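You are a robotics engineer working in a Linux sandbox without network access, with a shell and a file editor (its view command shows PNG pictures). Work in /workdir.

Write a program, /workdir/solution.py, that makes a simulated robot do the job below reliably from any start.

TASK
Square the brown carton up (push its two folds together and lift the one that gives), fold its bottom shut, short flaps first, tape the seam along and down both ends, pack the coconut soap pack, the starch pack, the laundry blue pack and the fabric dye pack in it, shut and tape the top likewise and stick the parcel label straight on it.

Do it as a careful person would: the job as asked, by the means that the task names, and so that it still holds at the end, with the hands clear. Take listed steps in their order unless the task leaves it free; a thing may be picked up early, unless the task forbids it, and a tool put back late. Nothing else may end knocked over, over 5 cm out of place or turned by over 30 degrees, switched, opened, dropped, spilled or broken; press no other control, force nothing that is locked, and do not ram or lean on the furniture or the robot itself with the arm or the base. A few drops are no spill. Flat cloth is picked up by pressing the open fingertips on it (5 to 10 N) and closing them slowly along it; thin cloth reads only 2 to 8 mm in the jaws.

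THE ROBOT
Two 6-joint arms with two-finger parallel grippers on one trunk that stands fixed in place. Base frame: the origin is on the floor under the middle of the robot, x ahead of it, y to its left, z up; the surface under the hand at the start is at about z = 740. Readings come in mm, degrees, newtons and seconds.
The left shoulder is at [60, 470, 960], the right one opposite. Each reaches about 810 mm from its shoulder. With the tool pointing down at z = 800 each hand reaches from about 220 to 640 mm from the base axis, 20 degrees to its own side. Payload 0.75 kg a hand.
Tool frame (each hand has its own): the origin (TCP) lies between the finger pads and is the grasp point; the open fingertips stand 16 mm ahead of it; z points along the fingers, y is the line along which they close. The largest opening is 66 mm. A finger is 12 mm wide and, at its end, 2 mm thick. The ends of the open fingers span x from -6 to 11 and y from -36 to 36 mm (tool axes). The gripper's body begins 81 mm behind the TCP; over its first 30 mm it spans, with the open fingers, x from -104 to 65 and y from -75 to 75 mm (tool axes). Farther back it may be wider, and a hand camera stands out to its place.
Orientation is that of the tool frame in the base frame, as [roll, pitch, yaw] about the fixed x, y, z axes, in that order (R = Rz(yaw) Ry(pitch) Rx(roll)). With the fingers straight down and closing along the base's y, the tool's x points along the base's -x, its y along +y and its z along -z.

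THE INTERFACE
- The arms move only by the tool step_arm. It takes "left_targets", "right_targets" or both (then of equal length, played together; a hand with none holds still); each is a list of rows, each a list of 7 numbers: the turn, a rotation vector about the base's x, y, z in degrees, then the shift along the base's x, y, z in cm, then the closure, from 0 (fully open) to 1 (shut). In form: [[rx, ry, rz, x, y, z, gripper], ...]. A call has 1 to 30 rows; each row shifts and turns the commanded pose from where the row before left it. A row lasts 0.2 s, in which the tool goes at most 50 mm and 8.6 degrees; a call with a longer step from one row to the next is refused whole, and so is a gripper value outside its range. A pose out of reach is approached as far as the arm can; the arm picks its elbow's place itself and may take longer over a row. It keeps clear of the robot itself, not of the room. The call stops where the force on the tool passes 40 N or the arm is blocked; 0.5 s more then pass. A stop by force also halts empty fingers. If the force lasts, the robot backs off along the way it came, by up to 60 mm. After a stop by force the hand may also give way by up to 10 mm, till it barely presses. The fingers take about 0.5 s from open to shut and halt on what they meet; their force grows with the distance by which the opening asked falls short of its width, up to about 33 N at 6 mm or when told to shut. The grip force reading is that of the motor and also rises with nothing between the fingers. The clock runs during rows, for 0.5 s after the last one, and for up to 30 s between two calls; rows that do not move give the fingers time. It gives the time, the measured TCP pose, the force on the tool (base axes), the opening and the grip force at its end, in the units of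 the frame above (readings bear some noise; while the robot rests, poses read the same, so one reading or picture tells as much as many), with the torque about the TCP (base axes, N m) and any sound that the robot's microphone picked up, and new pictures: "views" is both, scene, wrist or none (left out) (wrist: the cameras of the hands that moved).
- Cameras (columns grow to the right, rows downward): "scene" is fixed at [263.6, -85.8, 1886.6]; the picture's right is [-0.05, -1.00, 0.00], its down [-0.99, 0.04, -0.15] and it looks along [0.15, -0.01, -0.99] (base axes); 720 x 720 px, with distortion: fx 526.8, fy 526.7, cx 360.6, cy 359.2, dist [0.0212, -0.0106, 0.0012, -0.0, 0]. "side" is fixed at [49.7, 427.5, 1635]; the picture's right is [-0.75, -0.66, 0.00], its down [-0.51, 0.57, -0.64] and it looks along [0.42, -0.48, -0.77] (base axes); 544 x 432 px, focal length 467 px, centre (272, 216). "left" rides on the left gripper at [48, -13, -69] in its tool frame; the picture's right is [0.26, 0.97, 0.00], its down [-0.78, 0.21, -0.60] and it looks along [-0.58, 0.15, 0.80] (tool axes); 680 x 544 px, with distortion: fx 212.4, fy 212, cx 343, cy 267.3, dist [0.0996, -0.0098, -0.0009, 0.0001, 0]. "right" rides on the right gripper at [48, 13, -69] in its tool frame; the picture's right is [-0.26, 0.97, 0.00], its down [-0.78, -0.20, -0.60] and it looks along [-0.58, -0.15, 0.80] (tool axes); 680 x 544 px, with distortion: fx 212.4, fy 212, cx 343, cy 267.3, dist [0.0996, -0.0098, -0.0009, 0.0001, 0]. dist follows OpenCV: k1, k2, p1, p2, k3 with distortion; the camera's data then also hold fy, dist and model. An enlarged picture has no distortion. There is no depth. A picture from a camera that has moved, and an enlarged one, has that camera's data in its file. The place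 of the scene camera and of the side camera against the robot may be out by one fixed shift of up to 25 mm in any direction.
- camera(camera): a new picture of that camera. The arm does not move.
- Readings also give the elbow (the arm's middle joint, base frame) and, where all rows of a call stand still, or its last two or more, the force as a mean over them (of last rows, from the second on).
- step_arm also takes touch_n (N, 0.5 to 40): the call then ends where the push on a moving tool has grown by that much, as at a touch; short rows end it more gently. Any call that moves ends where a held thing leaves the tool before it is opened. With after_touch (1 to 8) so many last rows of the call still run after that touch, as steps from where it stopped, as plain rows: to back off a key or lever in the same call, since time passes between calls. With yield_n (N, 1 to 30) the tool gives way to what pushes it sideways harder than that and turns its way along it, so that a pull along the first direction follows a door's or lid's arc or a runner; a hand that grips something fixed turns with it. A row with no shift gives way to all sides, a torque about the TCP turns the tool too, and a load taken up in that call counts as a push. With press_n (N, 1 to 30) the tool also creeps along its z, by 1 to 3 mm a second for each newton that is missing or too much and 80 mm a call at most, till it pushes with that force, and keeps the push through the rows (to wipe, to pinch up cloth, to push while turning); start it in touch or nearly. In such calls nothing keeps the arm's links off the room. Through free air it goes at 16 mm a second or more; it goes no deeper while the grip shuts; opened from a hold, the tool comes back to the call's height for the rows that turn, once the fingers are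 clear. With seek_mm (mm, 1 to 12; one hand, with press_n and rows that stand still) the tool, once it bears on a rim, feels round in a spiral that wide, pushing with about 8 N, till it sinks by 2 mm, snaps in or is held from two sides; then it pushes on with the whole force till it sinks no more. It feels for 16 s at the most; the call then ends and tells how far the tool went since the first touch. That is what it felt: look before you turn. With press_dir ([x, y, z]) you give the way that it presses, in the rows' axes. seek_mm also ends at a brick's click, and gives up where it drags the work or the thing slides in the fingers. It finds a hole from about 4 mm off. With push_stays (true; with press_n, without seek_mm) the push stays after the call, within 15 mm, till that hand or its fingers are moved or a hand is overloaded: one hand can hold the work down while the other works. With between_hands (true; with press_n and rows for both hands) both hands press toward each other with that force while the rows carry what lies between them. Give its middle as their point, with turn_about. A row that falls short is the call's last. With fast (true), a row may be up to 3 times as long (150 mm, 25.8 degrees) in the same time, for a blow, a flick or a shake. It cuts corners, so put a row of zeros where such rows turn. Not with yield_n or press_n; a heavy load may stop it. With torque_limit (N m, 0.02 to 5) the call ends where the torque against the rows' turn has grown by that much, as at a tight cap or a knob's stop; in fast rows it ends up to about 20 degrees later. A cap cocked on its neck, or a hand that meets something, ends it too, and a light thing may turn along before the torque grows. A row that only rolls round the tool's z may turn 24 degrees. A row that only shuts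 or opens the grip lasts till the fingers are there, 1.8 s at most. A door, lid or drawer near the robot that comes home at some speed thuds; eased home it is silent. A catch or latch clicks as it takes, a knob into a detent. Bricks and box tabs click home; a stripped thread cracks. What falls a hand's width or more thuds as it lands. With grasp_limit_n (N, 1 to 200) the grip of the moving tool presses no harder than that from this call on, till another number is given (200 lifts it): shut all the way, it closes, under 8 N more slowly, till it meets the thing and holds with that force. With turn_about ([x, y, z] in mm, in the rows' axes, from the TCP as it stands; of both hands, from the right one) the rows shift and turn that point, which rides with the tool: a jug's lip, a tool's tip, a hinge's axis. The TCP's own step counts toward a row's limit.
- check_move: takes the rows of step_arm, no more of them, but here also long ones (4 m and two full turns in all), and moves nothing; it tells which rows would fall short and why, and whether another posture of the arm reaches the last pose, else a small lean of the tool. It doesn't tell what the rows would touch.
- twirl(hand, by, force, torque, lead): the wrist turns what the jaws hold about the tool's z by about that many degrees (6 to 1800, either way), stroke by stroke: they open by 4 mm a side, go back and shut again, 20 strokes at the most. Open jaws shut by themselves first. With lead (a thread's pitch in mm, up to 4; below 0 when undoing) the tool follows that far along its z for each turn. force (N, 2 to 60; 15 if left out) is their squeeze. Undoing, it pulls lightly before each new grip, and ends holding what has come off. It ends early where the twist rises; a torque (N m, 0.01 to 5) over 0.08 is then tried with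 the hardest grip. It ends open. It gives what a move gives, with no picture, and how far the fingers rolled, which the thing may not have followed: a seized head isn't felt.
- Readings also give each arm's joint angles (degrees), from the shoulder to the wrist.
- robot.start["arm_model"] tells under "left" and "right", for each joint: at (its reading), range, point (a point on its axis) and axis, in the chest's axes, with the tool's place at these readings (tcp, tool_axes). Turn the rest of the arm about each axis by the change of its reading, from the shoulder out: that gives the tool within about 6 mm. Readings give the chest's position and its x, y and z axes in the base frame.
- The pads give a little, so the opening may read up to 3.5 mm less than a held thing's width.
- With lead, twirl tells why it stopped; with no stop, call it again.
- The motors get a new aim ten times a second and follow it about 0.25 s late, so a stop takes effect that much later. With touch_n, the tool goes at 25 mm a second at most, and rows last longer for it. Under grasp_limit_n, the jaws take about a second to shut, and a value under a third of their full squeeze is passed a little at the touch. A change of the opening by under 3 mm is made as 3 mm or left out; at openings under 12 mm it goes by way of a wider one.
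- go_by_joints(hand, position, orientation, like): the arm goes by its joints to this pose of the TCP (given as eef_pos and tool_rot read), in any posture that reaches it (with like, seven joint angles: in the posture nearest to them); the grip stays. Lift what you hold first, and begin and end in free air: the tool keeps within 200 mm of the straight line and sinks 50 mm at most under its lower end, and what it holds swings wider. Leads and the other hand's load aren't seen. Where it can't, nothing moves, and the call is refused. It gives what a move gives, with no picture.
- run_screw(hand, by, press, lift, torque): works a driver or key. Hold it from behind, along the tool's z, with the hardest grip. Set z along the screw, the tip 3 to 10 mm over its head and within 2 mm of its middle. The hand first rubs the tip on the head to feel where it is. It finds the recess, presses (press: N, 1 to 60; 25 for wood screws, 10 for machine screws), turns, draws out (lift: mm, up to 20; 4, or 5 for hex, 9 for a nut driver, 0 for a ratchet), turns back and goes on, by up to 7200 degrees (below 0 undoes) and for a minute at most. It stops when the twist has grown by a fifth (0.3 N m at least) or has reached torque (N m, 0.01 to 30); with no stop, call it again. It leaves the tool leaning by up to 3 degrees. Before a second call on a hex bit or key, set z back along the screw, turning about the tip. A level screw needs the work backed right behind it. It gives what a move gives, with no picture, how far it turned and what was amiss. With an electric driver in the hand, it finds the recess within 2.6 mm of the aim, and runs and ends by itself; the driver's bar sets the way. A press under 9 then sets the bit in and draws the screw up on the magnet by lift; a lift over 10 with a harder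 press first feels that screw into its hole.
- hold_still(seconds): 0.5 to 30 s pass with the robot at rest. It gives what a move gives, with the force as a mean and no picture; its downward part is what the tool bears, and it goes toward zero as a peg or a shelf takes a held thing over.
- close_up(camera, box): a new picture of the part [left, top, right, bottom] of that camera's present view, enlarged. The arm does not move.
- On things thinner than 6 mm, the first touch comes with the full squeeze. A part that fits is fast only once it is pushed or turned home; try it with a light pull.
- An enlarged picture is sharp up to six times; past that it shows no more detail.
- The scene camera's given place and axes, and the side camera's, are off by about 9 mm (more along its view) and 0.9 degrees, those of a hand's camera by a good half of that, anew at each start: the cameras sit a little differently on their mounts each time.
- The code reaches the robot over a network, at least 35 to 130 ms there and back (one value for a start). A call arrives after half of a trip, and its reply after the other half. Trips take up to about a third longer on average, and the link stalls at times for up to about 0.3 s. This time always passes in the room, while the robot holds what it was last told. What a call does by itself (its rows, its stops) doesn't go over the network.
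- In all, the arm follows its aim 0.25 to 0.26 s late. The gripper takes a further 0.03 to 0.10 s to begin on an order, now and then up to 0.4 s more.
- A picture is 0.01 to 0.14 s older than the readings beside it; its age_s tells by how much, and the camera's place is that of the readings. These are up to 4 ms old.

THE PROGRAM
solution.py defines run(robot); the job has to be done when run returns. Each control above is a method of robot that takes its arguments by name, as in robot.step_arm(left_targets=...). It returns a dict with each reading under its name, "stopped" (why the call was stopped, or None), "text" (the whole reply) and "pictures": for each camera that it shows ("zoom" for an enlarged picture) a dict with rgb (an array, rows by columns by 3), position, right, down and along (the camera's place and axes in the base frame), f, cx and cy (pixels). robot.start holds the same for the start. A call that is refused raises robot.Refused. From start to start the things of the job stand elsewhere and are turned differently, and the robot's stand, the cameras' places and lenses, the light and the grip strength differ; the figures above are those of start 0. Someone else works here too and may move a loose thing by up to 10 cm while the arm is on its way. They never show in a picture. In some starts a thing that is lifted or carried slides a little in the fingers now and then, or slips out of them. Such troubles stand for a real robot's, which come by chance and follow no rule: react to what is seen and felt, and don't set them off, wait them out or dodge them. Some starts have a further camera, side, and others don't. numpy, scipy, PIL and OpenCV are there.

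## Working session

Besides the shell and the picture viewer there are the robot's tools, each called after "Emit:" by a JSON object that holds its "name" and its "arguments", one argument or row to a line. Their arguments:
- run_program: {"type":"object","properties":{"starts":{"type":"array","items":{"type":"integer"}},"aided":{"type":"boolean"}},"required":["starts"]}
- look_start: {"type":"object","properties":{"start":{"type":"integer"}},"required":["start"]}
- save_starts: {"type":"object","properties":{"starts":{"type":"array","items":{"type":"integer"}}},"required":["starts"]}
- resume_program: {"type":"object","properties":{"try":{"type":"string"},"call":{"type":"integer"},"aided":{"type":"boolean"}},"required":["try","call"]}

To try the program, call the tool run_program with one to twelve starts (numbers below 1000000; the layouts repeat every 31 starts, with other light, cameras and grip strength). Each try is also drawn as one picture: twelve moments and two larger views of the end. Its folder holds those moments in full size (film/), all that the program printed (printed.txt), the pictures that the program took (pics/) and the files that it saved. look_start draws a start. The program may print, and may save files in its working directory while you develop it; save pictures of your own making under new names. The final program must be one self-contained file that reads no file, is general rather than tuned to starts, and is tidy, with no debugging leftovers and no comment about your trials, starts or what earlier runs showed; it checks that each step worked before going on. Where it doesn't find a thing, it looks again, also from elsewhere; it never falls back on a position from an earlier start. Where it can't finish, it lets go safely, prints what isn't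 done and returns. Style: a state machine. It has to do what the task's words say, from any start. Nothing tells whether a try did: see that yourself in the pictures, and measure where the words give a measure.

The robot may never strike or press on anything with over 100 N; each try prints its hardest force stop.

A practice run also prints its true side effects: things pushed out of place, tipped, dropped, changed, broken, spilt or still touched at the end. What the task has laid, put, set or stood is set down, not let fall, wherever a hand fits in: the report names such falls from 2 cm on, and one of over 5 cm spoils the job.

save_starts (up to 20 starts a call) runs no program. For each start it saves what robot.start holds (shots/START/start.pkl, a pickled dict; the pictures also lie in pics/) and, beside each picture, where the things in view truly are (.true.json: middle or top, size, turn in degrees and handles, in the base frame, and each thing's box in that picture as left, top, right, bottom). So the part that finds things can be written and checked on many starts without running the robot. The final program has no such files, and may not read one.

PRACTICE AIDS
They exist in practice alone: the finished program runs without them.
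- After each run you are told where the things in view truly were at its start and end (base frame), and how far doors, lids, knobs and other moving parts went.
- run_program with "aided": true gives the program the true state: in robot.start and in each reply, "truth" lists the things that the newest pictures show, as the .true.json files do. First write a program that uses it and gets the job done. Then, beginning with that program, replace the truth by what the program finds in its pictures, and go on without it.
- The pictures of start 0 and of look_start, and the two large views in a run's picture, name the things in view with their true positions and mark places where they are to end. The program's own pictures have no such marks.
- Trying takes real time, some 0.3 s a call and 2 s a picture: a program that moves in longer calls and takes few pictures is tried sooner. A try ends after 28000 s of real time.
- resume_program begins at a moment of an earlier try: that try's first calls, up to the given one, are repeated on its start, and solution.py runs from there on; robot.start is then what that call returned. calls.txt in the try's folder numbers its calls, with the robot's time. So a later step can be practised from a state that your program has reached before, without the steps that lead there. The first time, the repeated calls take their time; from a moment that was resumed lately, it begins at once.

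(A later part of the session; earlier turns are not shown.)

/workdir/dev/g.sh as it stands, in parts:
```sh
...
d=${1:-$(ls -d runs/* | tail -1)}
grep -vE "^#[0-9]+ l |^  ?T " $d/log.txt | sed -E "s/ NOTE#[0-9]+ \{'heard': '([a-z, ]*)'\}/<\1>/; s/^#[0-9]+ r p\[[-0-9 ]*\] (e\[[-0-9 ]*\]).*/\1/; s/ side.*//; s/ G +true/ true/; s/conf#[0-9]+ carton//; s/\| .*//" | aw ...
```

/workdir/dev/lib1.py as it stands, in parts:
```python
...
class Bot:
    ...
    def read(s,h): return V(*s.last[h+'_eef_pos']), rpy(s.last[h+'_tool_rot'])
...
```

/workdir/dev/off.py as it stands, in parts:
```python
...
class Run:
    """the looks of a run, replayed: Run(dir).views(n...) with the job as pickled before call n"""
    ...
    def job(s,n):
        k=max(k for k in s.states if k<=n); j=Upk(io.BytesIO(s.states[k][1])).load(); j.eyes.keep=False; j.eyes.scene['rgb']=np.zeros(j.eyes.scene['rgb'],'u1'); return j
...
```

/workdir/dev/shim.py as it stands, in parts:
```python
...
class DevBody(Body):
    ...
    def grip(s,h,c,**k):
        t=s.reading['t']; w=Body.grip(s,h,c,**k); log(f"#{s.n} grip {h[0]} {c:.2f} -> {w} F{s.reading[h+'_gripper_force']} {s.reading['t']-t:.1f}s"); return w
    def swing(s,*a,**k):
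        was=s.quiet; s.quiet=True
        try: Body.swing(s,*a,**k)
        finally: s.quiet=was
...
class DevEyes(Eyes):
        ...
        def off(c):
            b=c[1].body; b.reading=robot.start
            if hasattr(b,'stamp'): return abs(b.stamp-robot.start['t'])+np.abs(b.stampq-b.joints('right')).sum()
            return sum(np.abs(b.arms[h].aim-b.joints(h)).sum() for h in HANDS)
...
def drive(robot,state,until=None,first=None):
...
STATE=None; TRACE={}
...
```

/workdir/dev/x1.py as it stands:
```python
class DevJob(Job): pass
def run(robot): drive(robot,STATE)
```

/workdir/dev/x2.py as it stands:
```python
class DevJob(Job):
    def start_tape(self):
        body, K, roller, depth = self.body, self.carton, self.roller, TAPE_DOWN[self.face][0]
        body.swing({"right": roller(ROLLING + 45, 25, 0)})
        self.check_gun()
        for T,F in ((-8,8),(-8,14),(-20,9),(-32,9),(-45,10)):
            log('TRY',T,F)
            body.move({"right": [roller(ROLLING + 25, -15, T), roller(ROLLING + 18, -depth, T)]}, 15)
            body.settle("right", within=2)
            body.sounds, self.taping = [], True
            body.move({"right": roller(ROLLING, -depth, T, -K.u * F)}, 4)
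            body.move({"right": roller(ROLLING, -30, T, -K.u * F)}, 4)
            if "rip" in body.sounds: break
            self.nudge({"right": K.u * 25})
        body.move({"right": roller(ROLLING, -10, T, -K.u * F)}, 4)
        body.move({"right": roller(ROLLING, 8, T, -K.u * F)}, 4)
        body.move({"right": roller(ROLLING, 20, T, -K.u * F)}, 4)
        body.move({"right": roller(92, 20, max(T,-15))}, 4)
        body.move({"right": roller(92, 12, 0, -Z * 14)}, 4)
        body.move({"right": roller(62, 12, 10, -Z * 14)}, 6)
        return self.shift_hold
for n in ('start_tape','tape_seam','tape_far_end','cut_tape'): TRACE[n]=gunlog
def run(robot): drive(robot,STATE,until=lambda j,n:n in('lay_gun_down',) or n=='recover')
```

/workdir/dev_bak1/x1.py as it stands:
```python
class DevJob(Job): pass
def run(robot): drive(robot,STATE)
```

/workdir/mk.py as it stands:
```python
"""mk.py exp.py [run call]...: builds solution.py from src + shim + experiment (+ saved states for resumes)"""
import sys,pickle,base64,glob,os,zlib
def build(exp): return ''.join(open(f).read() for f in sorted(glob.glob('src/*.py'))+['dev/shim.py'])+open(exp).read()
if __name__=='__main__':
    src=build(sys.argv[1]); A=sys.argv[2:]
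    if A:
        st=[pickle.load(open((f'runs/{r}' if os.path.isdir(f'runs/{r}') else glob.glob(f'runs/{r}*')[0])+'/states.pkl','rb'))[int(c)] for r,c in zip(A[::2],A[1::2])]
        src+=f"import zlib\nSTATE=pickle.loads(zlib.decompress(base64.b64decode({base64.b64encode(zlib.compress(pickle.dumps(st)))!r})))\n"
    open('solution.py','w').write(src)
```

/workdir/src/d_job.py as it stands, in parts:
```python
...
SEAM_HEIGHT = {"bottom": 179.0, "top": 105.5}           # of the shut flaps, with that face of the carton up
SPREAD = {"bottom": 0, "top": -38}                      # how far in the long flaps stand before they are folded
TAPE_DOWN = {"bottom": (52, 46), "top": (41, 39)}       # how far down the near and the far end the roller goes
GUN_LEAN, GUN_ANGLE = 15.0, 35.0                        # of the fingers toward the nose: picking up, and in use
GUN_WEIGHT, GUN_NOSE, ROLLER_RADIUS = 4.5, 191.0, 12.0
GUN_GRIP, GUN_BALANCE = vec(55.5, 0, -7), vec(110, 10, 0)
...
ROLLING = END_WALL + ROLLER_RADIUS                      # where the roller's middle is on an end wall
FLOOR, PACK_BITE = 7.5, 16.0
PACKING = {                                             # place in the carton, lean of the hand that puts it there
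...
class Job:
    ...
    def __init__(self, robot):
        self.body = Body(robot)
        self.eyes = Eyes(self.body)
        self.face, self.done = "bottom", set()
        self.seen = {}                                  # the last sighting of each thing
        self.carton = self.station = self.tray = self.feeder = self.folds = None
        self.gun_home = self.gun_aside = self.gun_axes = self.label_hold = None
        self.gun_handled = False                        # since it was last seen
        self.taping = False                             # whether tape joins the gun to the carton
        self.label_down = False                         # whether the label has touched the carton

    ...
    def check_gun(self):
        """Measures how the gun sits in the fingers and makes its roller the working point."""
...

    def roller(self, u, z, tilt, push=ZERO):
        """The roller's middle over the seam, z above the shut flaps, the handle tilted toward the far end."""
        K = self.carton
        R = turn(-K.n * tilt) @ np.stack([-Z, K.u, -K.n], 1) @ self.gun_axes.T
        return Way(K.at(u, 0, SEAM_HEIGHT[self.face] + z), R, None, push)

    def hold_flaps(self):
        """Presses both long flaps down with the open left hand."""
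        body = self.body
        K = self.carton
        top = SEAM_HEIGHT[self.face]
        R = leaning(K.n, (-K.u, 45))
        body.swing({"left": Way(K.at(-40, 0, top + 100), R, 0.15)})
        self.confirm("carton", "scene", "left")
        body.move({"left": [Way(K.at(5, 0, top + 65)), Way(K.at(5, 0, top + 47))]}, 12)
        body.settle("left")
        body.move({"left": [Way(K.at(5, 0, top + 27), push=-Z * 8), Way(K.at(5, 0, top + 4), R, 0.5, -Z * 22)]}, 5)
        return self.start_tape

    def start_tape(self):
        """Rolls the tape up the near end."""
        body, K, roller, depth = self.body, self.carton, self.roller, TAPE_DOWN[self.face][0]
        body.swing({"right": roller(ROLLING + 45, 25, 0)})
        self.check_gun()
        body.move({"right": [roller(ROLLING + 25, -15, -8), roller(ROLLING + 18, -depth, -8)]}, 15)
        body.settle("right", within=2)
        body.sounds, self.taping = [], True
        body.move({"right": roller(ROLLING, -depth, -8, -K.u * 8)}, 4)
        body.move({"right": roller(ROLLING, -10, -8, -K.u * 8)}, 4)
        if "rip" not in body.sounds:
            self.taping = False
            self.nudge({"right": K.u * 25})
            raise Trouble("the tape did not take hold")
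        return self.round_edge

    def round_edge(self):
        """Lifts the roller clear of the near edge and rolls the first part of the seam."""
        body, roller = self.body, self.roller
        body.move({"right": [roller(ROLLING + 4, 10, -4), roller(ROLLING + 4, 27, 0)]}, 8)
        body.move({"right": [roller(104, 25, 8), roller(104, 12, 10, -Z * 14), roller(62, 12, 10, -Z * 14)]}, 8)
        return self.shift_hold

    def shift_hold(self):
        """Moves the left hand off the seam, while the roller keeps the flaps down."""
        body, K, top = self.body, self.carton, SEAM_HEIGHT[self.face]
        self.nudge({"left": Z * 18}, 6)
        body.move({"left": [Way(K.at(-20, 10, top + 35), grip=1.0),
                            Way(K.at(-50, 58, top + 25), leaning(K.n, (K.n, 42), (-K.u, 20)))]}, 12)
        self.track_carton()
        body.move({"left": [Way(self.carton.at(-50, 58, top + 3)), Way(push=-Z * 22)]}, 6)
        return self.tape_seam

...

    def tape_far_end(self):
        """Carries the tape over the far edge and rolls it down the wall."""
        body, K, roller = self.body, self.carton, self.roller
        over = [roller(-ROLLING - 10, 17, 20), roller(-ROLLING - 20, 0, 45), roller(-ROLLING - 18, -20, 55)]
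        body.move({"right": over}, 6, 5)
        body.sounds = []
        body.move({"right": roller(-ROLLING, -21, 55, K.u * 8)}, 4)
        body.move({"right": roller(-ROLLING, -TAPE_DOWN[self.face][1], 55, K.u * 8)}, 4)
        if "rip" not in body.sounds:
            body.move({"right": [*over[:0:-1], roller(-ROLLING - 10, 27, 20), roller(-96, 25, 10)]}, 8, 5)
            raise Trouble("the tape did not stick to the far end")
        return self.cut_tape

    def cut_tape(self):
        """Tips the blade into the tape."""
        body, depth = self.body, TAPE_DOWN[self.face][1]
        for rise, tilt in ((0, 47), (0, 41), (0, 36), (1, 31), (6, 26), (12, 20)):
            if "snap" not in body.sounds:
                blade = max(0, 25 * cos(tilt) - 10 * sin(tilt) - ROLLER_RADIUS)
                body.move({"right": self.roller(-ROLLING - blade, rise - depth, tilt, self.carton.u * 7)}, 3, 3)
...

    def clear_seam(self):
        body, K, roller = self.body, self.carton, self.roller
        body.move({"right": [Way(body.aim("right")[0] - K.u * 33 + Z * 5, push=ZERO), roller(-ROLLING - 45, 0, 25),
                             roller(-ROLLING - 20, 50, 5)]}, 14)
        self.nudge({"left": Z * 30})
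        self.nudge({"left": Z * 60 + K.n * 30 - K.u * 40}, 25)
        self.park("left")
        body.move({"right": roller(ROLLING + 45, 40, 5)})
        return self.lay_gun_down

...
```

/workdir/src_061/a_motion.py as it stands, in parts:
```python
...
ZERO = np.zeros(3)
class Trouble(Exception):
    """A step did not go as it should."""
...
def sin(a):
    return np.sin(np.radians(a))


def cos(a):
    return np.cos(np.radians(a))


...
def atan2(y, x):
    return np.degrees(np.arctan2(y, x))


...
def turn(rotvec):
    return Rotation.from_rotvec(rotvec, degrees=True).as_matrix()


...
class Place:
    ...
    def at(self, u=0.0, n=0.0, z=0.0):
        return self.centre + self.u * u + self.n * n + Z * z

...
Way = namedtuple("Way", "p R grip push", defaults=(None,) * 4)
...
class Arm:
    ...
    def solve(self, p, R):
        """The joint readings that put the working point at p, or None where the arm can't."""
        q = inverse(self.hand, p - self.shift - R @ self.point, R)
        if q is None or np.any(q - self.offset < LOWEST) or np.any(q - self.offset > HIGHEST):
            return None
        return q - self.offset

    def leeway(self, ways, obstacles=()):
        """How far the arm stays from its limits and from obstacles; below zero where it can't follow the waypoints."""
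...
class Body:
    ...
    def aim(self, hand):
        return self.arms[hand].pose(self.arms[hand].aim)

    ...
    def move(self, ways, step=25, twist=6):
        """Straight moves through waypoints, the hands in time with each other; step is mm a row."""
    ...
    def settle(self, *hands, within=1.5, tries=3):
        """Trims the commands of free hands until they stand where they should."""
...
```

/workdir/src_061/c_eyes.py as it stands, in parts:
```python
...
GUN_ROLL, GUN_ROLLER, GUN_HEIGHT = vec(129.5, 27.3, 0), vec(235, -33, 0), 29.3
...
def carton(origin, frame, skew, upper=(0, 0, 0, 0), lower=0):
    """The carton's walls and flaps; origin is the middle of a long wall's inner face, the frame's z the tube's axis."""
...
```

View /workdir/v/a.png

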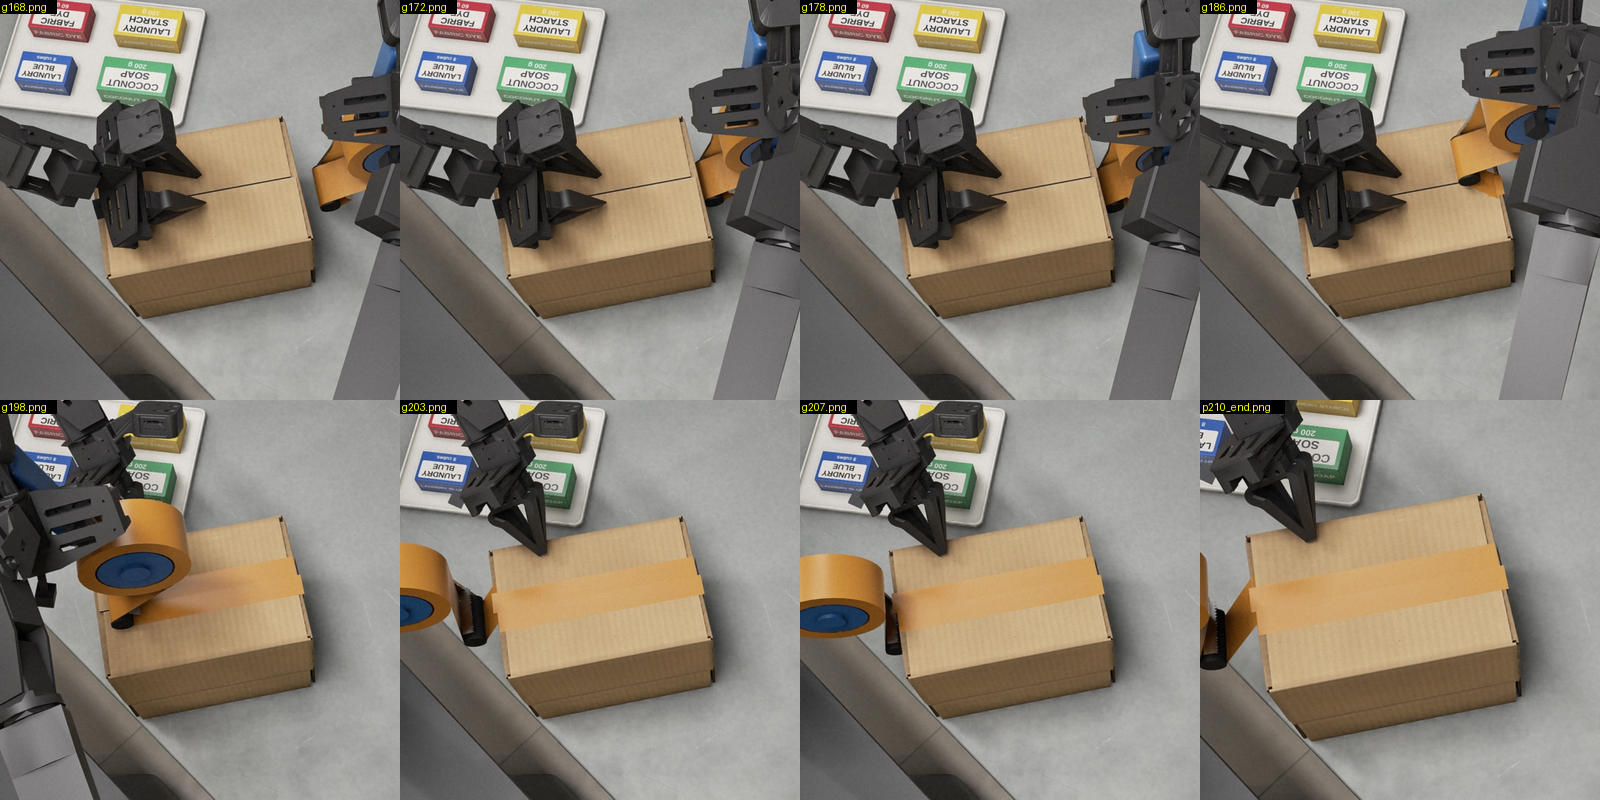

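```bash
cd /workdir && for s in 17 7 0 8 2 1 3 4; do echo "-- $s: $(grep -E 'grip [lr] 1.00' runs/061_start$s/log.txt | sed -E 's/#[0-9]+ grip //; s/ 1.00 ->//; s/ [0-9.]+s$//' | head -12 | tr '\n' ';')"; done; for s in 1 3 4 5 6 11 7 2; do echo "-- $s: $(awk '/== (start_tape|tape_far_end)/{p=1;printf "\n %s ",$2;next} /==/{p=0} p&&/^#[0-9]+ r/{print}p&&/heard/{print}' runs/061_start$s/log.txt | sed -E "s/ NOTE#[0-9]+ \{'heard': '([a-z, ]*)'\}/<\1>/; s/#[0-9]+ r p\[[-0-9 ]*\] (e\[[-0-9 ]*\]) F\[[-0-9 ]*\] (g[0-9]+)/\1\2/" | tr '\n' ' ' | sed 's/ start_tape/\n  S/g; s/ tape_far_end/\n  F/g; s/  */ /g')"; done
```

```text
-- 17: r 21.8 F19.7;l 4.1 F20.0;r 21.8 F12.2;r 21.8 F19.8;r 21.8 F12.0;r 21.8 F19.9;r 21.8 F12.1;r 21.8 F19.8;r 22.1 F12.0;r 21.8 F20.0;
-- 7: r 22.0 F22.2;l 3.6 F21.8;r 22.0 F11.4;r 22.0 F21.5;l 51.6 F21.9;l 49.2 F21.8;l 45.2 F21.6;l 47.2 F22.0;r 22.0 F11.1;r 22.0 F21.2;r 6.4 F22.5;
-- 0: l 3.3 F32.8;r 22.6 F10.2;r 21.8 F32.9;
-- 8: r 21.7 F31.0;l 3.7 F30.6;r 22.0 F12.0;r 21.7 F30.4;
-- 2: l 3.4 F33.2;r 22.1 F10.1;r 21.8 F33.0;l 51.5 F33.4;l 49.3 F32.9;l 0.0 F24.0;l 45.1 F33.1;l 47.0 F32.8;r 22.1 F10.4;r 21.8 F32.4;r 0.6 F32.7;
-- 1: l 3.1 F33.4;r 23.1 F10.0;r 21.8 F32.0;l 51.3 F33.2;l 49.3 F33.5;l 45.2 F33.1;l 47.3 F33.2;r 22.1 F9.3;r 21.8 F32.2;r 5.8 F33.2;
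-- 3: r 21.9 F33.0;l 3.5 F33.5;r 22.1 F10.0;r 21.9 F32.1;l 51.5 F33.0;l 49.2 F33.2;l 45.1 F33.0;l 46.9 F32.8;r 21.9 F10.6;r 21.9 F32.5;r 1.2 F32.9;
-- 4: l 3.0 F33.1;r 21.9 F10.1;r 21.9 F32.7;l 51.6 F33.2;l 49.1 F32.8;l 45.1 F32.9;l 48.3 F32.9;r 21.9 F9.1;r 21.9 F32.4;r 1.1 F33.2;
-- 1:  
 S e[-2 -1 -4]g22 <rip> e[-4 4 2]g22 <rip> e[-4 6 6]g22 
 F e[0 4 8]g22 <rip> e[9 0 3]g22 <rip> e[9 0 3]g22 
 S e[2 -1 0]g22 <rip> e[-3 3 -3]g22 <rip, rip> e[-5 5 -6]g22 
 F e[-4 4 3]g22 <rip> e[5 0 -4]g22 e[6 1 1]g22 
-- 3:  
 S e[3 2 9]g22 e[-2 3 -8]g22 <rip> e[-4 6 -9]g22 
 F e[-1 2 -3]g22 <rip> e[6 -2 -7]g22 <rip> e[8 -2 -2]g22 
 S e[-2 1 5]g22 <rip> e[-2 4 -5]g22 <rip, rip> e[-3 4 -9]g22 
 F e[-2 2 -1]g22 <rip> e[4 -2 -7]g22 <rip> e[6 -2 -1]g22 
-- 4:  
 S e[4 -1 3]g22 e[-3 3 -2]g22 <rip, rip> e[-4 4 -2]g22 
 F e[-3 1 2]g22 <rip> e[2 0 -3]g22 <rip> e[4 0 3]g22 
 S e[1 -2 7]g22 <rip> e[-2 4 -7]g22 <rip> e[-3 4 -8]g22 
 F e[-6 0 -5]g22 <rip> e[0 -3 -10]g22 <rip> e[2 -2 -5]g22 
-- 5:  
 S e[-1 2 8]g22 e[-5 3 -7]g22 <rip> e[-7 5 -9]g22 
 F e[-2 1 -3]g22 <rip> e[5 -1 -6]g22 <rip> e[6 0 -1]g22 
 S e[2 1 3]g22 <rip> e[-3 4 -3]g22 <rip, rip> e[-6 5 -6]g22 
 F e[0 3 0]g22 <rip> e[6 1 -4]g22 <rip> e[7 1 0]g22 
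-- 6:  
 S e[3 -1 4]g22 e[-3 6 -4]g22 <rip, rip> e[-6 8 -5]g22 
 F e[1 4 1]g22 <rip> e[6 2 -3]g22 <rip> e[6 2 0]g22 
 S e[5 -2 1]g22 <rip> e[-2 6 -1]g22 <rip> e[-2 8 -1]g22 
 F e[1 6 5]g22 <rip> e[6 3 -1]g22 <rip> e[7 3 2]g22 
-- 11:  
 S e[-2 3 4]g22 e[-2 6 -5]g22 <rip, rip> e[-6 6 -6]g22 
 F e[0 1 0]g22 <rip> e[6 1 -3]g22 <rip> e[7 0 1]g22 
 S e[-3 -2 3]g22 <rip> e[1 6 0]g22 <rip> e[-1 4 -3]g22 
 F e[-4 5 4]g22 e[8 2 0]g22 <rip> e[8 2 2]g22 
-- 7:  
 S e[0 -5 -4]g22 <rip> e[-5 6 2]g22 e[-6 9 -1]g22 
 F e[0 2 5]g22 <rip> e[10 -2 3]g23 e[11 -2 7]g23 
 S e[4 -3 3]g22 <rip> e[-6 7 -3]g23 e[-10 8 -5]g23 
 F e[-4 -2 -4]g22 e[6 -7 -6]g23 e[7 -7 -2]g23 e[0 -2 -5]g22 
 F e[-3 0 -3]g22 e[8 -6 -5]g23 e[9 -6 -3]g23 e[-2 -2 -4]g23 
 F e[-5 -1 -4]g22 e[7 -7 -7]g23 <rip> e[8 -6 -4]g23 
-- 2:  
 S e[1 0 1]g22 e[-4 4 -2]g22 <rip, rip> e[-6 6 -6]g22 
 F e[-1 2 1]g22 <rip> e[4 2 -3]g22 <rip> e[5 -1 2]g23 
 S e[-2 5 6]g22 <rip> e[-4 5 -7]g22 <rip> e[-7 3 -11]g22 
 F e[1 1 -2]g22 <rip> e[7 -2 -5]g23 e[10 -2 -2]g23 
```

```bash
cd /workdir && awk '/== (start_tape)/{p=1;print;next} /==/{p=0} p' runs/061_start17/log.txt | cut -c1-140 | head -40; sed -n '/== start_tape/,/== cut_tape/p' runs/061_start7/log.txt | grep -vE "^#[0-9]+ l " | sed -E 's/ p\[[-0-9 ]*\]//; s/ NOTE#[0-9]+ //' | cut -c1-110 | tail -42
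```

```text
== start_tape @160 t342
 inhand#162 [-22. -0.5 -45.1] 48.5 side 0.6 true [-25.2 -2.9 -41. ] 47.5 side 0.0
#163 r p[497 -116 865] e[0 1 -2] F[22 10 0] g22
#164 r p[476 -100 866] e[-6 7 -1] F[23 8 -1] g22
#165 r p[474 -96 912] e[-8 11 3] F[-14 -11 -13] g22
#166 r p[504 -121 912] e[1 0 3] F[-20 -9 -13] g22
TROUBLE start_tape the tape did not take hold
 T bB91 bW88 fB90 lB100 lW92 rB95 rW92 ('c', [339, -104, 866], -34.0, 90) ('gun', [566, -159, 1045], 148.0, 90)
== start_tape @207 t438
 inhand#209 [-23.4 -0.4 -46.6] 48.6 side 0.5 true [-27.1 -1.6 -42.9] 47.7 side 0.1
#210 r p[484 -109 865] e[0 -2 -2] F[19 9 0] g22
#213 r p[462 -89 867] e[-6 8 0] F[23 7 -1] g22
#214 r p[460 -87 909] e[-8 11 0] F[-5 -6 -12] g23
#215 r p[490 -112 914] e[1 -1 5] F[-19 -8 -12] g22
TROUBLE start_tape the tape did not take hold
 T bB91 bW89 fB91 lB101 lW91 rB98 rW91 ('c', [325, -94, 866], -34.0, 90) ('gun', [553, -150, 1046], 149.0, 90)
== start_tape @251 t524
 inhand#253 [-33. -0.4 -43.6] 40.1 side 0.4 true [-36.6 -1.6 -38.8] 38.2 side -0.2
#254 r p[476 -101 868] e[2 -1 1] F[2 0 1] g22
#258 r p[452 -84 867] e[-6 6 0] F[21 7 -2] g23
#259 r p[449 -80 906] e[-9 9 -3] F[5 -1 -13] g23
#260 r p[479 -104 913] e[0 -1 4] F[-15 -8 -10] g22
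TROUBLE start_tape the tape did not take hold
 T bB91 bW90 fB91 lB107 lW90 rB105 rW90 ('c', [314, -88, 866], -33.0, 90) ('gun', [541, -139, 1043], 128.0, 92)
== start_tape @295 t610
 inhand#297 [-25.3 -0.5 -48.5] 48.6 side 0.6 true [-28.7 -2.5 -45.4] 48.1 side -0.1
#298 r p[463 -87 867] e[2 0 0] F[20 11 0] g22
#299 r p[441 -70 867] e[-5 8 0] F[22 10 -1] g22
#300 r p[439 -69 906] e[-7 9 -3] F[1 -4 -13] g22
#301 r p[468 -91 913] e[1 0 4] F[-17 -10 -12] g22
TROUBLE start_tape the tape did not take hold
 T bB92 bW90 fB92 lB110 lW90 rB110 rW90 ('c', [301, -78, 866], -32.0, 90) ('gun', [531, -127, 1045], 152.0, 89)
#396 r e[-2 -1 -5] F[17 9 -3] g22
#397 r e[5 -3 1] F[12 9 10] g22
== shift_hold @397 t775
 conf#400 carton [377 -23] -28 [89 90 90 90 90] s0.97 d0.3 err [-0.6 -1.1] 0.4 | bB90 bT91 bW90 fB90 fT90 lT94
== tape_seam @401 t783
{'heard': 'snap, rip'}
#402 r e[5 0 0] F[-1 -10 10] g22
 conf#403 carton [377 -23] -27 [89 90 90 90 90] s1.00 d0.3 err [-0.6 -0.9] 0.5 | bB90 bT90 bW90 fB90 fT91 lT94
#404 r e[5 -1 0] F[0 -10 9] g22
== tape_far_end @404 t790
#405 r e[-4 -2 -4] F[4 -18 -4] g22
#406 r e[6 -7 -6] F[-7 20 -8] g23
#407 r e[7 -7 -2] F[-6 4 1] g23
#408 r e[0 -2 -5] F[5 18 -1] g22
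TROUBLE tape_far_end the tape did not stick to the far end
 T bB90 bT90 bW90 fB90 fT90 lB90 lT91 rT91 rW90 ('c', [337, -91, 792], 152.0, 90) ('gun', [310, 13, 1010], -11
== recover:tape_far_end @409 t800
 conf#410 carton [377 -23] -28 [89 90 90 90 90] s1.00 d0.4 err [-0.6 -0.8] 0.5 | bB90 bT90 bW90 fB90 fT90 lB90
== tape_seam @410 t800
#411 r e[1 5 -1] F[3 7 19] g22
 conf#412 carton [377 -23] -27 [89 90 90 90 90] s1.00 d0.4 err [-0.5 -0.9] 0.5 | bB90 bT90 bW90 fB90 fT90 lB90
#413 r e[-13 0 -19] F[0 3 -1] g22
== tape_far_end @413 t804
#414 r e[-3 0 -3] F[4 -18 -3] g22
#415 r e[8 -6 -5] F[-7 20 -8] g23
#416 r e[9 -6 -3] F[-4 5 1] g23
#417 r e[-2 -2 -4] F[5 17 -2] g23
TROUBLE tape_far_end the tape did not stick to the far end
 T bB90 bT90 bW90 fB90 fT90 lB90 lT90 rT90 rW90 ('c', [337, -91, 792], 152.0, 90) ('gun', [307, 13, 1010], -14
== recover:tape_far_end @418 t815
 conf#419 carton [377 -23] -28 [89 90 90 90 90] s1.00 d0.3 err [-0.4 -0.9] 0.4 | bB90 bT90 bW90 fB90 fT90 lB90
== tape_seam @419 t815
{'heard': 'rip, snap'}
#420 r e[-15 -3 -23] F[-4 0 5] g23
 conf#421 carton [377 -23] -27 [89 90 90 90 90] s1.00 d0.3 err [-0.1 -0.9] 0.2 | bB90 bT90 bW90 fB90 fT90 lB90
#422 r e[-9 -8 -23] F[-4 -13 -2] g23
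== tape_far_end @422 t819
#423 r e[-5 -1 -4] F[4 -18 -3] g22
#424 r e[7 -7 -7] F[-6 20 -8] g23
{'heard': 'rip'}
#425 r e[8 -6 -4] F[-3 -1 0] g23
== cut_tape @425 t826
```

```bash
cd /workdir && cat dev/off.py; cat > /tmp/t.py <<'E'
exec(open('dev/off.py').read())
for s in (1,3,4,5,6,7,11,2):
    r=Run(f'061_start{s}')
    for k,v in sorted(r.states.items()):
        if v[0]=='round_edge':
            j=r.job(k); K=j.carton; arm=j.body.arms['right']
            def fr(t): return turn(-K.n*t)@np.stack([-Z,K.u,-K.n],1)
            def ro(u,z,t,tw): return Way(K.at(u,0,SEAM_HEIGHT[j.face]+z)+(fr(t+tw)-fr(t))@(GUN_ROLLER-GUN_GRIP),fr(t+tw)@j.gun_axes.T)
            print(s,j.face[:3],K.centre[:2].round(),round(K.heading),'lean',round(atan2(j.gun_axes[2,0],j.gun_axes[0,0])),'far',[round(arm.leeway([ro(-ROLLING,z,55,tw) for z in(-18,-50)])) for tw in (0,8,12,16,22)],'near',[round(arm.leeway([ro(ROLLING,z,-8,-tw) for z in(10,-52)])) for tw in (0,8,16,24)], 'q',arm.solve(*ro(-ROLLING,-50,55,8)[:2]))
E
python3 /tmp/t.py
```

```text
"""offline helpers"""
import sys; sys.path.insert(0,'.')
import mk; exec(mk.build('dev/x1.py'))
import json,glob,time
def T(t): return {x['name'].replace('brown carton','c').replace('blue tape ',''):x for x in t or []}
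def shot(i):
    S=pickle.load(open(f'shots/{i}/start.pkl','rb')); t={}
    for f in glob.glob(f'shots/{i}/pics/*.true.json'): t.update(T(json.load(open(f))['things']))
    return S,t
def draw(view,parts=None,edges=(),k=1):
    im=np.clip(view.rgb*(150/view.grey),0,255); im=(im*(.55+.45*view.free[...,None])+(1-view.free[...,None])*[0,0,50]).astype('u1'); im=cv2.resize(im,None,fx=k,fy=k)
    P=lambda q:tuple(int(v) for v in np.clip((q+.5)*k,-9,9999))
    if parts:
        V=np.concatenate([p for _,p in parts])
        for c in {c for c,_ in parts if c}:
            for q in view.project(between(V,*view.outline(parts,c,6))): cv2.circle(im,P(q),1,(255,0,0),-1)
    for e in edges:
        if e.view is view:
            for q in e.target: cv2.circle(im,P(q),1,(0,255,0),-1)
    return im
def sheet(ims,cols,w,f='v/a.png'):
    ims=[cv2.resize(m,(w,w*m.shape[0]//m.shape[1]),interpolation=cv2.INTER_AREA) for m in ims]; h=max(m.shape[0] for m in ims)
    o=np.zeros((h*-(-len(ims)//cols),w*cols,3),'u1')
    for i,m in enumerate(ims): o[i//cols*h:i//cols*h+len(m),i%cols*w:i%cols*w+w]=m
    Image.fromarray(o).save(f)
class Run:
    """the looks of a run, replayed: Run(dir).views(n...) with the job as pickled before call n"""
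    def __init__(s,d):
        s.d=d if d.startswith('/') else f'runs/{d}'; s.L={}; s.states=pickle.load(open(s.d+'/states.pkl','rb'))
        with open(s.d+'/looks.pkl','rb') as f:
            while f.peek(1): x=pickle.load(f); s.L[x[0]]=x
    def job(s,n):
        k=max(k for k in s.states if k<=n); j=Upk(io.BytesIO(s.states[k][1])).load(); j.eyes.keep=False; j.eyes.scene['rgb']=np.zeros(j.eyes.scene['rgb'],'u1'); return j
    def views(s,*ns,job=None):
        j=s.j=job or s.job(ns[0]); V=[]
        for n in ns:
            _,cam,pic,reading,truth=s.L[n]; j.body.reading=reading; j.body.truth=truth; j.body.n=n
            V.append(j.eyes.view(cam,dict(pic,rgb=np.array(Image.open(f'{s.d}/L{n:03d}_{cam}.png')))))
        return V
def log(*a): print(*a)
DevEyes.tell=lambda *a:0
1 bot [375. -39.] -34 lean 53 far [21, 17, 16, 14, 12] near [35, 32, 28, 25] q [ 99.9  50.8  43.8 -67.9  90.5  22.1]
1 top [379.  -7.] -31 lean 38 far [17, 13, 12, 11, 9] near [26, 32, 37, 35] q [ 98.   48.5  67.1 -80.4  67.9  43. ]
3 bot [379. -38.] -33 lean 39 far [33, 30, 29, 28, 27] near [38, 44, 42, 40] q [ 96.5  37.6  72.2 -76.1  72.8  37.8]
3 top [378. -18.] -30 lean 39 far [17, 14, 12, 11, 9] near [33, 37, 34, 32] q [ 97.1  44.   75.6 -80.4  69.2  47.6]
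4 bot [379. -36.] -34 lean 39 far [30, 28, 27, 26, 24] near [31, 37, 42, 44] q [ 98.3  39.9  68.3 -77.8  71.6  38.1]
4 top [377. -30.] -28 lean 40 far [16, 13, 12, 10, 9] near [29, 36, 36, 34] q [ 99.8  40.7  82.3 -84.3  65.4  52.7]
5 bot [382. -34.] -34 lean 40 far [30, 28, 27, 25, 24] near [36, 42, 44, 42] q [ 95.8  40.4  67.  -70.7  74.9  38.3]
5 top [383. -23.] -29 lean 40 far [17, 13, 12, 10, 8] near [32, 37, 34, 32] q [ 96.9  42.3  78.9 -77.3  68.5  52.3]
6 bot [381. -36.] -33 lean 39 far [32, 29, 28, 27, 26] near [38, 43, 42, 40] q [ 97.5  38.7  70.8 -78.8  73.1  34.4]
6 top [376. -14.] -28 lean 39 far [17, 14, 12, 11, 9] near [33, 36, 33, 31] q [ 98.7  44.   76.2 -84.   68.5  45.2]
7 bot [381. -37.] -30 lean 41 far [34, 32, 31, 30, 28] near [42, 40, 36, 34] q [ 98.5  35.9  75.1 -77.8  72.3  37.7]
7 top [377. -20.] -27 lean 41 far [17, 14, 12, 11, 9] near [35, 35, 33, 30] q [ 99.3  42.1  79.2 -82.5  68.6  48.2]
11 bot [377. -34.] -31 lean 39 far [33, 31, 29, 28, 27] near [37, 42, 42, 40] q [ 99.2  37.5  72.9 -80.6  70.7  38.3]
11 top [380. -22.] -29 lean 39 far [17, 14, 12, 11, 9] near [31, 37, 34, 32] q [ 99.   43.8  76.5 -84.5  67.5  48.2]
2 bot [379. -40.] -34 lean 38 far [30, 27, 26, 25, 24] near [34, 40, 44, 42] q [ 98.2  40.6  67.9 -82.4  74.   36.8]
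2 top [375. -18.] -28 lean 38 far [16, 13, 12, 10, 9] near [32, 36, 34, 32] q [ 99.9  43.8  77.1 -88.2  68.4  49.2]
```

```bash
cd /workdir
python3 - <<'E'
import re
s=open('src/d_job.py').read()
a=s.index("    def roller(self"); b=s.index("    def hold_flaps")
s=s[:a]+'''    def roller(self, u, z, tilt, push=ZERO, twist=0):
        """The roller's middle over the seam, z above the shut flaps, the handle tilted toward the far end.

        The gun gives in the jaws before its roller bears on a wall, so the hand may twist on about its grip.
        """
        K = self.carton
        gun, hand = (turn(-K.n * angle) @ np.stack([-Z, K.u, -K.n], 1) for angle in (tilt, tilt + twist))
        p = K.at(u, 0, SEAM_HEIGHT[self.face] + z) + (hand - gun) @ (GUN_ROLLER - GUN_GRIP)
        return Way(p, hand @ self.gun_axes.T, None, push)

    def on_wall(self, end, z, tilt, out=0):
        """The roller pressed on the near (1) or the far (-1) end wall."""
        return self.roller(end * (ROLLING + out), z, tilt, -end * self.carton.u * 4.5, -end * self.twist)

    def roll_wall(self, end, start, stop):
        """Rolls along an end wall, and again with more pressure unless the tape is heard to unroll."""
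        for self.twist in WALL_TWISTS:
            self.body.move({"right": self.on_wall(end, start, WALL_TILT[end])}, 4)
            self.body.sounds = []
            self.body.move({"right": self.on_wall(end, stop, WALL_TILT[end])}, 3)
            if "rip" in self.body.sounds:
                return True
        return False

'''+s[b:]
a=s.index("    def start_tape"); b=s.index("    def shift_hold")
s=s[:a]+'''    def start_tape(self):
        """Rolls the tape up the near end."""
        body, roller, depth, tilt = self.body, self.roller, TAPE_DOWN[self.face][0], WALL_TILT[1]
        body.swing({"right": roller(ROLLING + 45, 25, 0)})
        self.check_gun()
        body.move({"right": [roller(ROLLING + 25, -15, tilt), roller(ROLLING + 14, -depth, tilt)]}, 15)
        body.settle("right", within=2)
        if not self.roll_wall(1, -depth, -10):
            body.move({"right": roller(ROLLING + 25, -10, tilt)}, 8)
            raise Trouble("the tape did not take hold")
        self.taping = True
        return self.round_edge

    def round_edge(self):
        """Rolls up over the near edge and along the first part of the seam."""
        body, roller = self.body, self.roller
        body.move({"right": [self.on_wall(1, 10, WALL_TILT[1]), roller(110, 24, 0), roller(92, 22, 0)]}, 4)
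        body.sounds = []
        body.move({"right": [roller(92, 12, 0, -Z * 14), roller(58, 12, 10, -Z * 14)]}, 4)
        if "rip" not in body.sounds:
            self.taping = False
            raise Trouble("the tape did not come round the edge")
        return self.shift_hold

'''+s[b:]
a=s.index("    def tape_far_end"); b=s.index("    def clear_seam")
s=s[:a]+'''    def tape_far_end(self):
        """Carries the tape over the far edge and rolls it down the wall."""
        roller, tilt = self.roller, WALL_TILT[-1]
        self.body.move({"right": [roller(-ROLLING - 10, 17, 20), roller(-ROLLING - 20, 0, 50), roller(-ROLLING - 14, -14, tilt)]}, 6, 5)
        self.roll_wall(-1, -15, -TAPE_DOWN[self.face][1])
        return self.cut_tape

    def cut_tape(self):
        """Tips the blade into the tape."""
        body, depth = self.body, TAPE_DOWN[self.face][1]
        for rise, tilt in ((0, 52), (0, 45), (0, 40), (0, 35), (1, 30), (6, 25), (12, 20)):
            if "snap" not in body.sounds:
                blade = max(0, 25 * cos(tilt) - 10 * sin(tilt) - ROLLER_RADIUS)
                body.move({"right": self.on_wall(-1, rise - depth, tilt, blade)}, 3, 3)
        self.taping = False
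        self.done.add(f"tape the {self.face}")
        return self.clear_seam

'''+s[b:]
s=s.replace('''TAPE_DOWN = {"bottom": (52, 46), "top": (41, 39)} ''','''TAPE_DOWN = {"bottom": (52, 48), "top": (42, 42)} ''')
s=s.replace('''FLOOR, PACK_BITE''','''WALL_TILT, WALL_TWISTS = {1: -4, -1: 64}, (7, 11, 15)   # of the gun on the near and the far end; of the hand beyond that
FLOOR, PACK_BITE''',1)
s=s.replace('''        self.taping = False                             # whether tape joins''','''        self.twist = WALL_TWISTS[0]                     # that last pressed the roller on a wall
        self.taping = False                             # whether tape joins''')
s=s.replace('''        body.move({"right": [Way(body.aim("right")[0] - K.u * 33 + Z * 5, push=ZERO), roller(-ROLLING - 45, 0, 25),
                             roller(-ROLLING - 20, 50, 5)]}, 14)''','''        body.move({"right": [roller(-ROLLING - 33, -35, 38), roller(-ROLLING - 45, 0, 25), roller(-ROLLING - 20, 50, 5)]}, 14)''')
open('src/d_job.py','w').write(s)
E
cat > dev/x2.py <<'E'
class DevJob(Job): pass
for n in ('start_tape','round_edge','tape_seam','tape_far_end','cut_tape','clear_seam'): TRACE[n]=gunlog
def run(robot): drive(robot,STATE,until=lambda j,n:n in('turn_over','fetch_label') or n=='recover')
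E
grep -n "start_tape" runs/061_start7/log.txt; python3 mk.py dev/x2.py 061_start17 160 && python3 -c "import solution"; cat dev/fake.py | head -60
```

```text
83:== start_tape @165 t328
229:== start_tape @389 t759
"""smoke test of solution.py with a kinematic robot and a scripted, rendered world: python3 dev/fake.py [start]"""
import sys,os,json,glob
st=int(sys.argv[1]) if len(sys.argv)>1 else 15
W='/workdir'; exec(open(W+'/solution.py').read()); LAY=pickle.load(open(W+'/dev/layouts.pkl','rb'))[st]
os.makedirs(f'/tmp/fake{st}',exist_ok=True); os.chdir(f'/tmp/fake{st}'); [os.remove(f) for f in glob.glob('*')]
Rot=Rotation; WORLD={}; PAINT={BROWN:(170,125,80),BLUE:(40,80,170),GREEN:(120,170,120),YELLOW:(200,180,60),RED:(180,50,50),WHITE:(250,250,250),None:(60,60,60)}
class Robot:
    class Refused(Exception): pass
    def __init__(s):
        s.start=pickle.load(open(f'{W}/shots/{st}/start.pkl','rb')); s.start.pop('truth',0)
        s.P={h:(np.array(s.start[h+'_eef_pos']),Rot.from_euler('xyz',s.start[h+'_tool_rot'],degrees=True).as_matrix()) for h in HANDS}; s.t=0
        s.lens={h:(s.P[h][1].T@(s.start['pictures'][h]['position']-s.P[h][0]),s.P[h][1].T@axes_of(s.start['pictures'][h])) for h in HANDS}
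        for p in s.start['pictures'].values(): p['rgb']=np.full_like(p['rgb'],150)
    def rep(s,pics={}):
        r=dict(t=s.t,stopped=None,text='',pictures=pics,heard='rip' if CUR[0] in('start_tape','tape_far_end') else 'snap' if CUR[0]=='cut_tape' else None)
        for h,(p,R) in s.P.items():
            q=inverse(h,p,R); w={'stand_up':3,'fetch_pack':48,'stow_pack':48,'fetch_label':0,'lay_label':0}.get(CUR[0],22)
            r.update({h+'_eef_pos':list(p),h+'_tool_rot':list(Rot.from_matrix(R).as_euler('xyz',degrees=True)),h+'_joint angles':list(np.insert(q+sag(h,q),2,0)),h+'_contact_force':[0,0,0],h+'_wrist_torque':[0,0,0],h+'_grip_width':w,h+'_gripper_force':0})
        return r
    def go_by_joints(s,hand,position,orientation,like=None): s.P[hand]=np.array(position),Rot.from_euler('xyz',orientation,degrees=True).as_matrix(); return s.rep()
    def step_arm(s,left_targets=None,right_targets=None,**k):
        json.dumps([left_targets,right_targets,k])
        for h,rows in (('left',left_targets),('right',right_targets)):
            for r in rows or []:
                assert np.linalg.norm(r[:3])<=8.6 and np.linalg.norm(r[3:6])<=5 and 0<=r[6]<=1 and len(rows)<=30
                p,R=s.P[h]; s.P[h]=p+np.array(r[3:6])*10,Rot.from_rotvec(r[:3],degrees=True).as_matrix()@R
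        s.t+=.2*len(left_targets or right_targets)+.6; return s.rep()
    def hold_still(s,seconds): s.t+=seconds; return s.rep()
    def draw(s,c):
        c['rgb']=np.full(c['rgb'].shape,150,'u1'); v=View('',c,c['position'],axes_of(c))
        for parts in WORLD.values():
            for col,V in parts:
                V=(V[:,None]+(V-V[:,None])*vec(0,.25,.5)[:,None,None,None]).reshape(-1,3); V=V[v.rays(V)[1]>10]
                if len(V)>2: cv2.fillConvexPoly(c['rgb'],cv2.convexHull((v.project(V)*8).astype(np.int32)),PAINT[col],shift=3)
        return c
    def camera(s,camera):
        c=dict(s.start['pictures'][camera]); c.pop('dist',0)
        if camera in HANDS:
            q=inverse(camera,*s.P[camera]); p,R=forward(camera,q+sag(camera,q)); c['position']=p+R@s.lens[camera][0]; c['right'],c['down'],c['along']=(R@s.lens[camera][1]).T
        return s.rep({camera:s.draw(c)})
    def close_up(s,camera,box):
        json.dumps(box); c=dict(s.start['pictures'][camera]); k=720/(box[2]-box[0]); c.pop('dist',0); c.pop('fy',0)
        c.update(f=c['f']*k,cx=(c['cx']-box[0])*k,cy=(c['cy']-box[1])*k,rgb=np.zeros((720,720,3))); return s.rep({'zoom':s.draw(c)})
CUR=['']; _mark=DevBody.mark
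def mark(s,n): CUR[0]=n; _mark(s,n)
DevBody.mark=mark; _find=Job.find; _check=Job.check_gun
def find(s,things,near,*a):
    t=things[0]; shape=np.array(t.usual)
    if t.name=='carton': P=(Place(*LAY['c']) if shape[0]<5 else near.moved(-5)) if len(shape)==1 else s.station.moved(turned=4 if shape[1]>40 else 0)
    elif t.name=='tape gun': P=s.gun_aside if CUR[0]=='make_room' or CUR[0]=='fetch_gun' and s.face=='bottom' else Place(*LAY['gun']).moved(-93.7,-17.3)
    elif t.name=='label': P=near if CUR[0] in('lay_label','press_label') else Place(*LAY['lab'][:2],LAY['lab'][2]+90)
    else: P=Place(*LAY['packs'][t.name.split()[-2]])
    if CUR[0]=='stow_pack': n=s.next_pack(); WORLD[n]=lying_pack(n).model(P.moved(*PACKING[n][:2]),[])
    WORLD[t.name]=t.model(P,shape); return _find(s,things,near,*a)
def check(s):
    p,R=s.body.pose('right'); p=p-R@s.body.arms['right'].point; G=R@s.gun_axes; WORLD['tape gun']=tape_gun(p-G@GUN_GRIP,G); _check(s); del WORLD['tape gun']
_miss=Body.miss
Body.miss=lambda s,h: _miss(s,h)*(CUR[0]!='turn_over')
Job.find=find; Job.check_gun=check
t0=time.time(); run(Robot()); L=open('log.txt').read().splitlines()
```

Emit:
{"name": "resume_program", "arguments": {
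  "try": "061_start17",
  "call": 160,
  "aided": true
}}

```text
start 17: the program ran to its end; ended at 446 s after 65 calls; force stops 0; side effects: none; picture: runs/063_start17/film.png
truly, at the start (base frame, mm): brown carton middle [414.0, -10.0, 742.0], turned -83.0 degrees; coconut soap pack middle [464.0, 207.0, 762.0], turned 127.0 degrees; brown carton inside top [370.0, -16.0, 818.0], turned -83.0 degrees; starch pack middle [534.0, 260.0, 761.0], turned 127.0 degrees; laundry blue pack middle [387.0, 309.0, 759.0], turned 127.0 degrees; fabric dye pack middle [457.0, 362.0, 758.0], turned 127.0 degrees; parcel label middle [448.0, -511.0, 815.0], turned -88.0 degrees; goods tray middle [461.0, 284.0, 745.0], turned 37.0 degrees; brown carton left wall middle [410.0, 24.0, 748.0], turned to 2.0 degrees (shut 90.0, open 0.0); brown carton left bottom flap middle [326.0, 15.0, 748.0], turned to 0.0 degrees (shut 90.0, open 0.0); brown carton left top flap middle [494.0, 34.0, 748.0], turned to 0.0 degrees (shut 90.0, open 0.0); brown carton front bottom flap middle [326.0, -21.0, 742.0], turned to 0.0 degrees (shut 90.0, open 0.0); brown carton front top flap middle [502.0, 0.0, 742.0], turned to 0.0 degrees (shut 90.0, open 0.0); brown carton back bottom flap middle [343.0, -170.0, 751.0], turned to 0.0 degrees (shut 90.0, open 0.0); brown carton back wall middle [431.0, -159.0, 751.0], turned to 178.0 degrees (shut 90.0, open 0.0); brown carton back top flap middle [520.0, -149.0, 751.0], turned to 0.0 degrees (shut 90.0, open 0.0)
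truly, at the end (base frame, mm): brown carton middle [340.0, -98.0, 866.0], turned -34.0 degrees; coconut soap pack middle [464.0, 207.0, 762.0], turned 127.0 degrees; brown carton inside top [383.0, -34.0, 911.0], turned -34.0 degrees; starch pack middle [534.0, 260.0, 761.0], turned 127.0 degrees; laundry blue pack middle [387.0, 309.0, 759.0], turned 127.0 degrees; fabric dye pack middle [457.0, 362.0, 758.0], turned 127.0 degrees; parcel label middle [448.0, -511.0, 815.0], turned -88.0 degrees; blue tape gun middle [437.0, -354.0, 769.0], turned -7.0 degrees; label feeder middle [474.0, -510.0, 777.0], turned -88.0 degrees; brown carton back bottom flap middle [401.0, 1.0, 917.0], turned to 90.7 degrees (shut 90.0, open 0.0); brown carton left bottom flap middle [320.0, 10.0, 906.0], turned to 100.8 degrees (shut 90.0, open 0.0); brown carton back wall middle [422.0, 33.0, 866.0], turned to 88.4 degrees (shut 90.0, open 0.0); brown carton front bottom flap middle [361.0, -66.0, 917.0], turned to 90.5 degrees (shut 90.0, open 0.0); brown carton left wall middle [288.0, 30.0, 866.0], turned to 91.6 degrees (shut 90.0, open 0.0); brown carton right bottom flap middle [442.0, -74.0, 910.0], turned to 95.0 degrees (shut 90.0, open 0.0); brown carton right wall middle [474.0, -95.0, 866.0], turned to 91.6 degrees (shut 90.0, open 0.0)
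truly, parts that move: brown carton left wall turns from 90 (shut) to 0 (open) degrees: 2 at the start, 2 to 91.9 on the way, 91.6 at the end; brown carton left bottom flap turns from 90 (shut) to 0 (open) degrees: 0 at the start, 0 to 100.8 on the way, 100.8 at the end; brown carton left top flap turns from 90 (shut) to 0 (open) degrees: 0 at the start, 0 to 0 on the way, -0 at the end; brown carton front bottom flap turns from 90 (shut) to 0 (open) degrees: 0 at the start, 0 to 90.6 on the way, 90.5 at the end; brown carton front top flap turns from 90 (shut) to 0 (open) degrees: 0 at the start, 0 to 0.4 on the way, 0.4 at the end; brown carton back bottom flap turns from 90 (shut) to 0 (open) degrees: 0 at the start, 0 to 90.7 on the way, 90.7 at the end; brown carton back wall turns from 90 (shut) to 0 (open) degrees: 178 at the start, 88.1 to 178 on the way, 88.4 at the end; brown carton back top flap turns from 90 (shut) to 0 (open) degrees: 0 at the start, -1.8 to 1.9 on the way, 1.9 at the end
```

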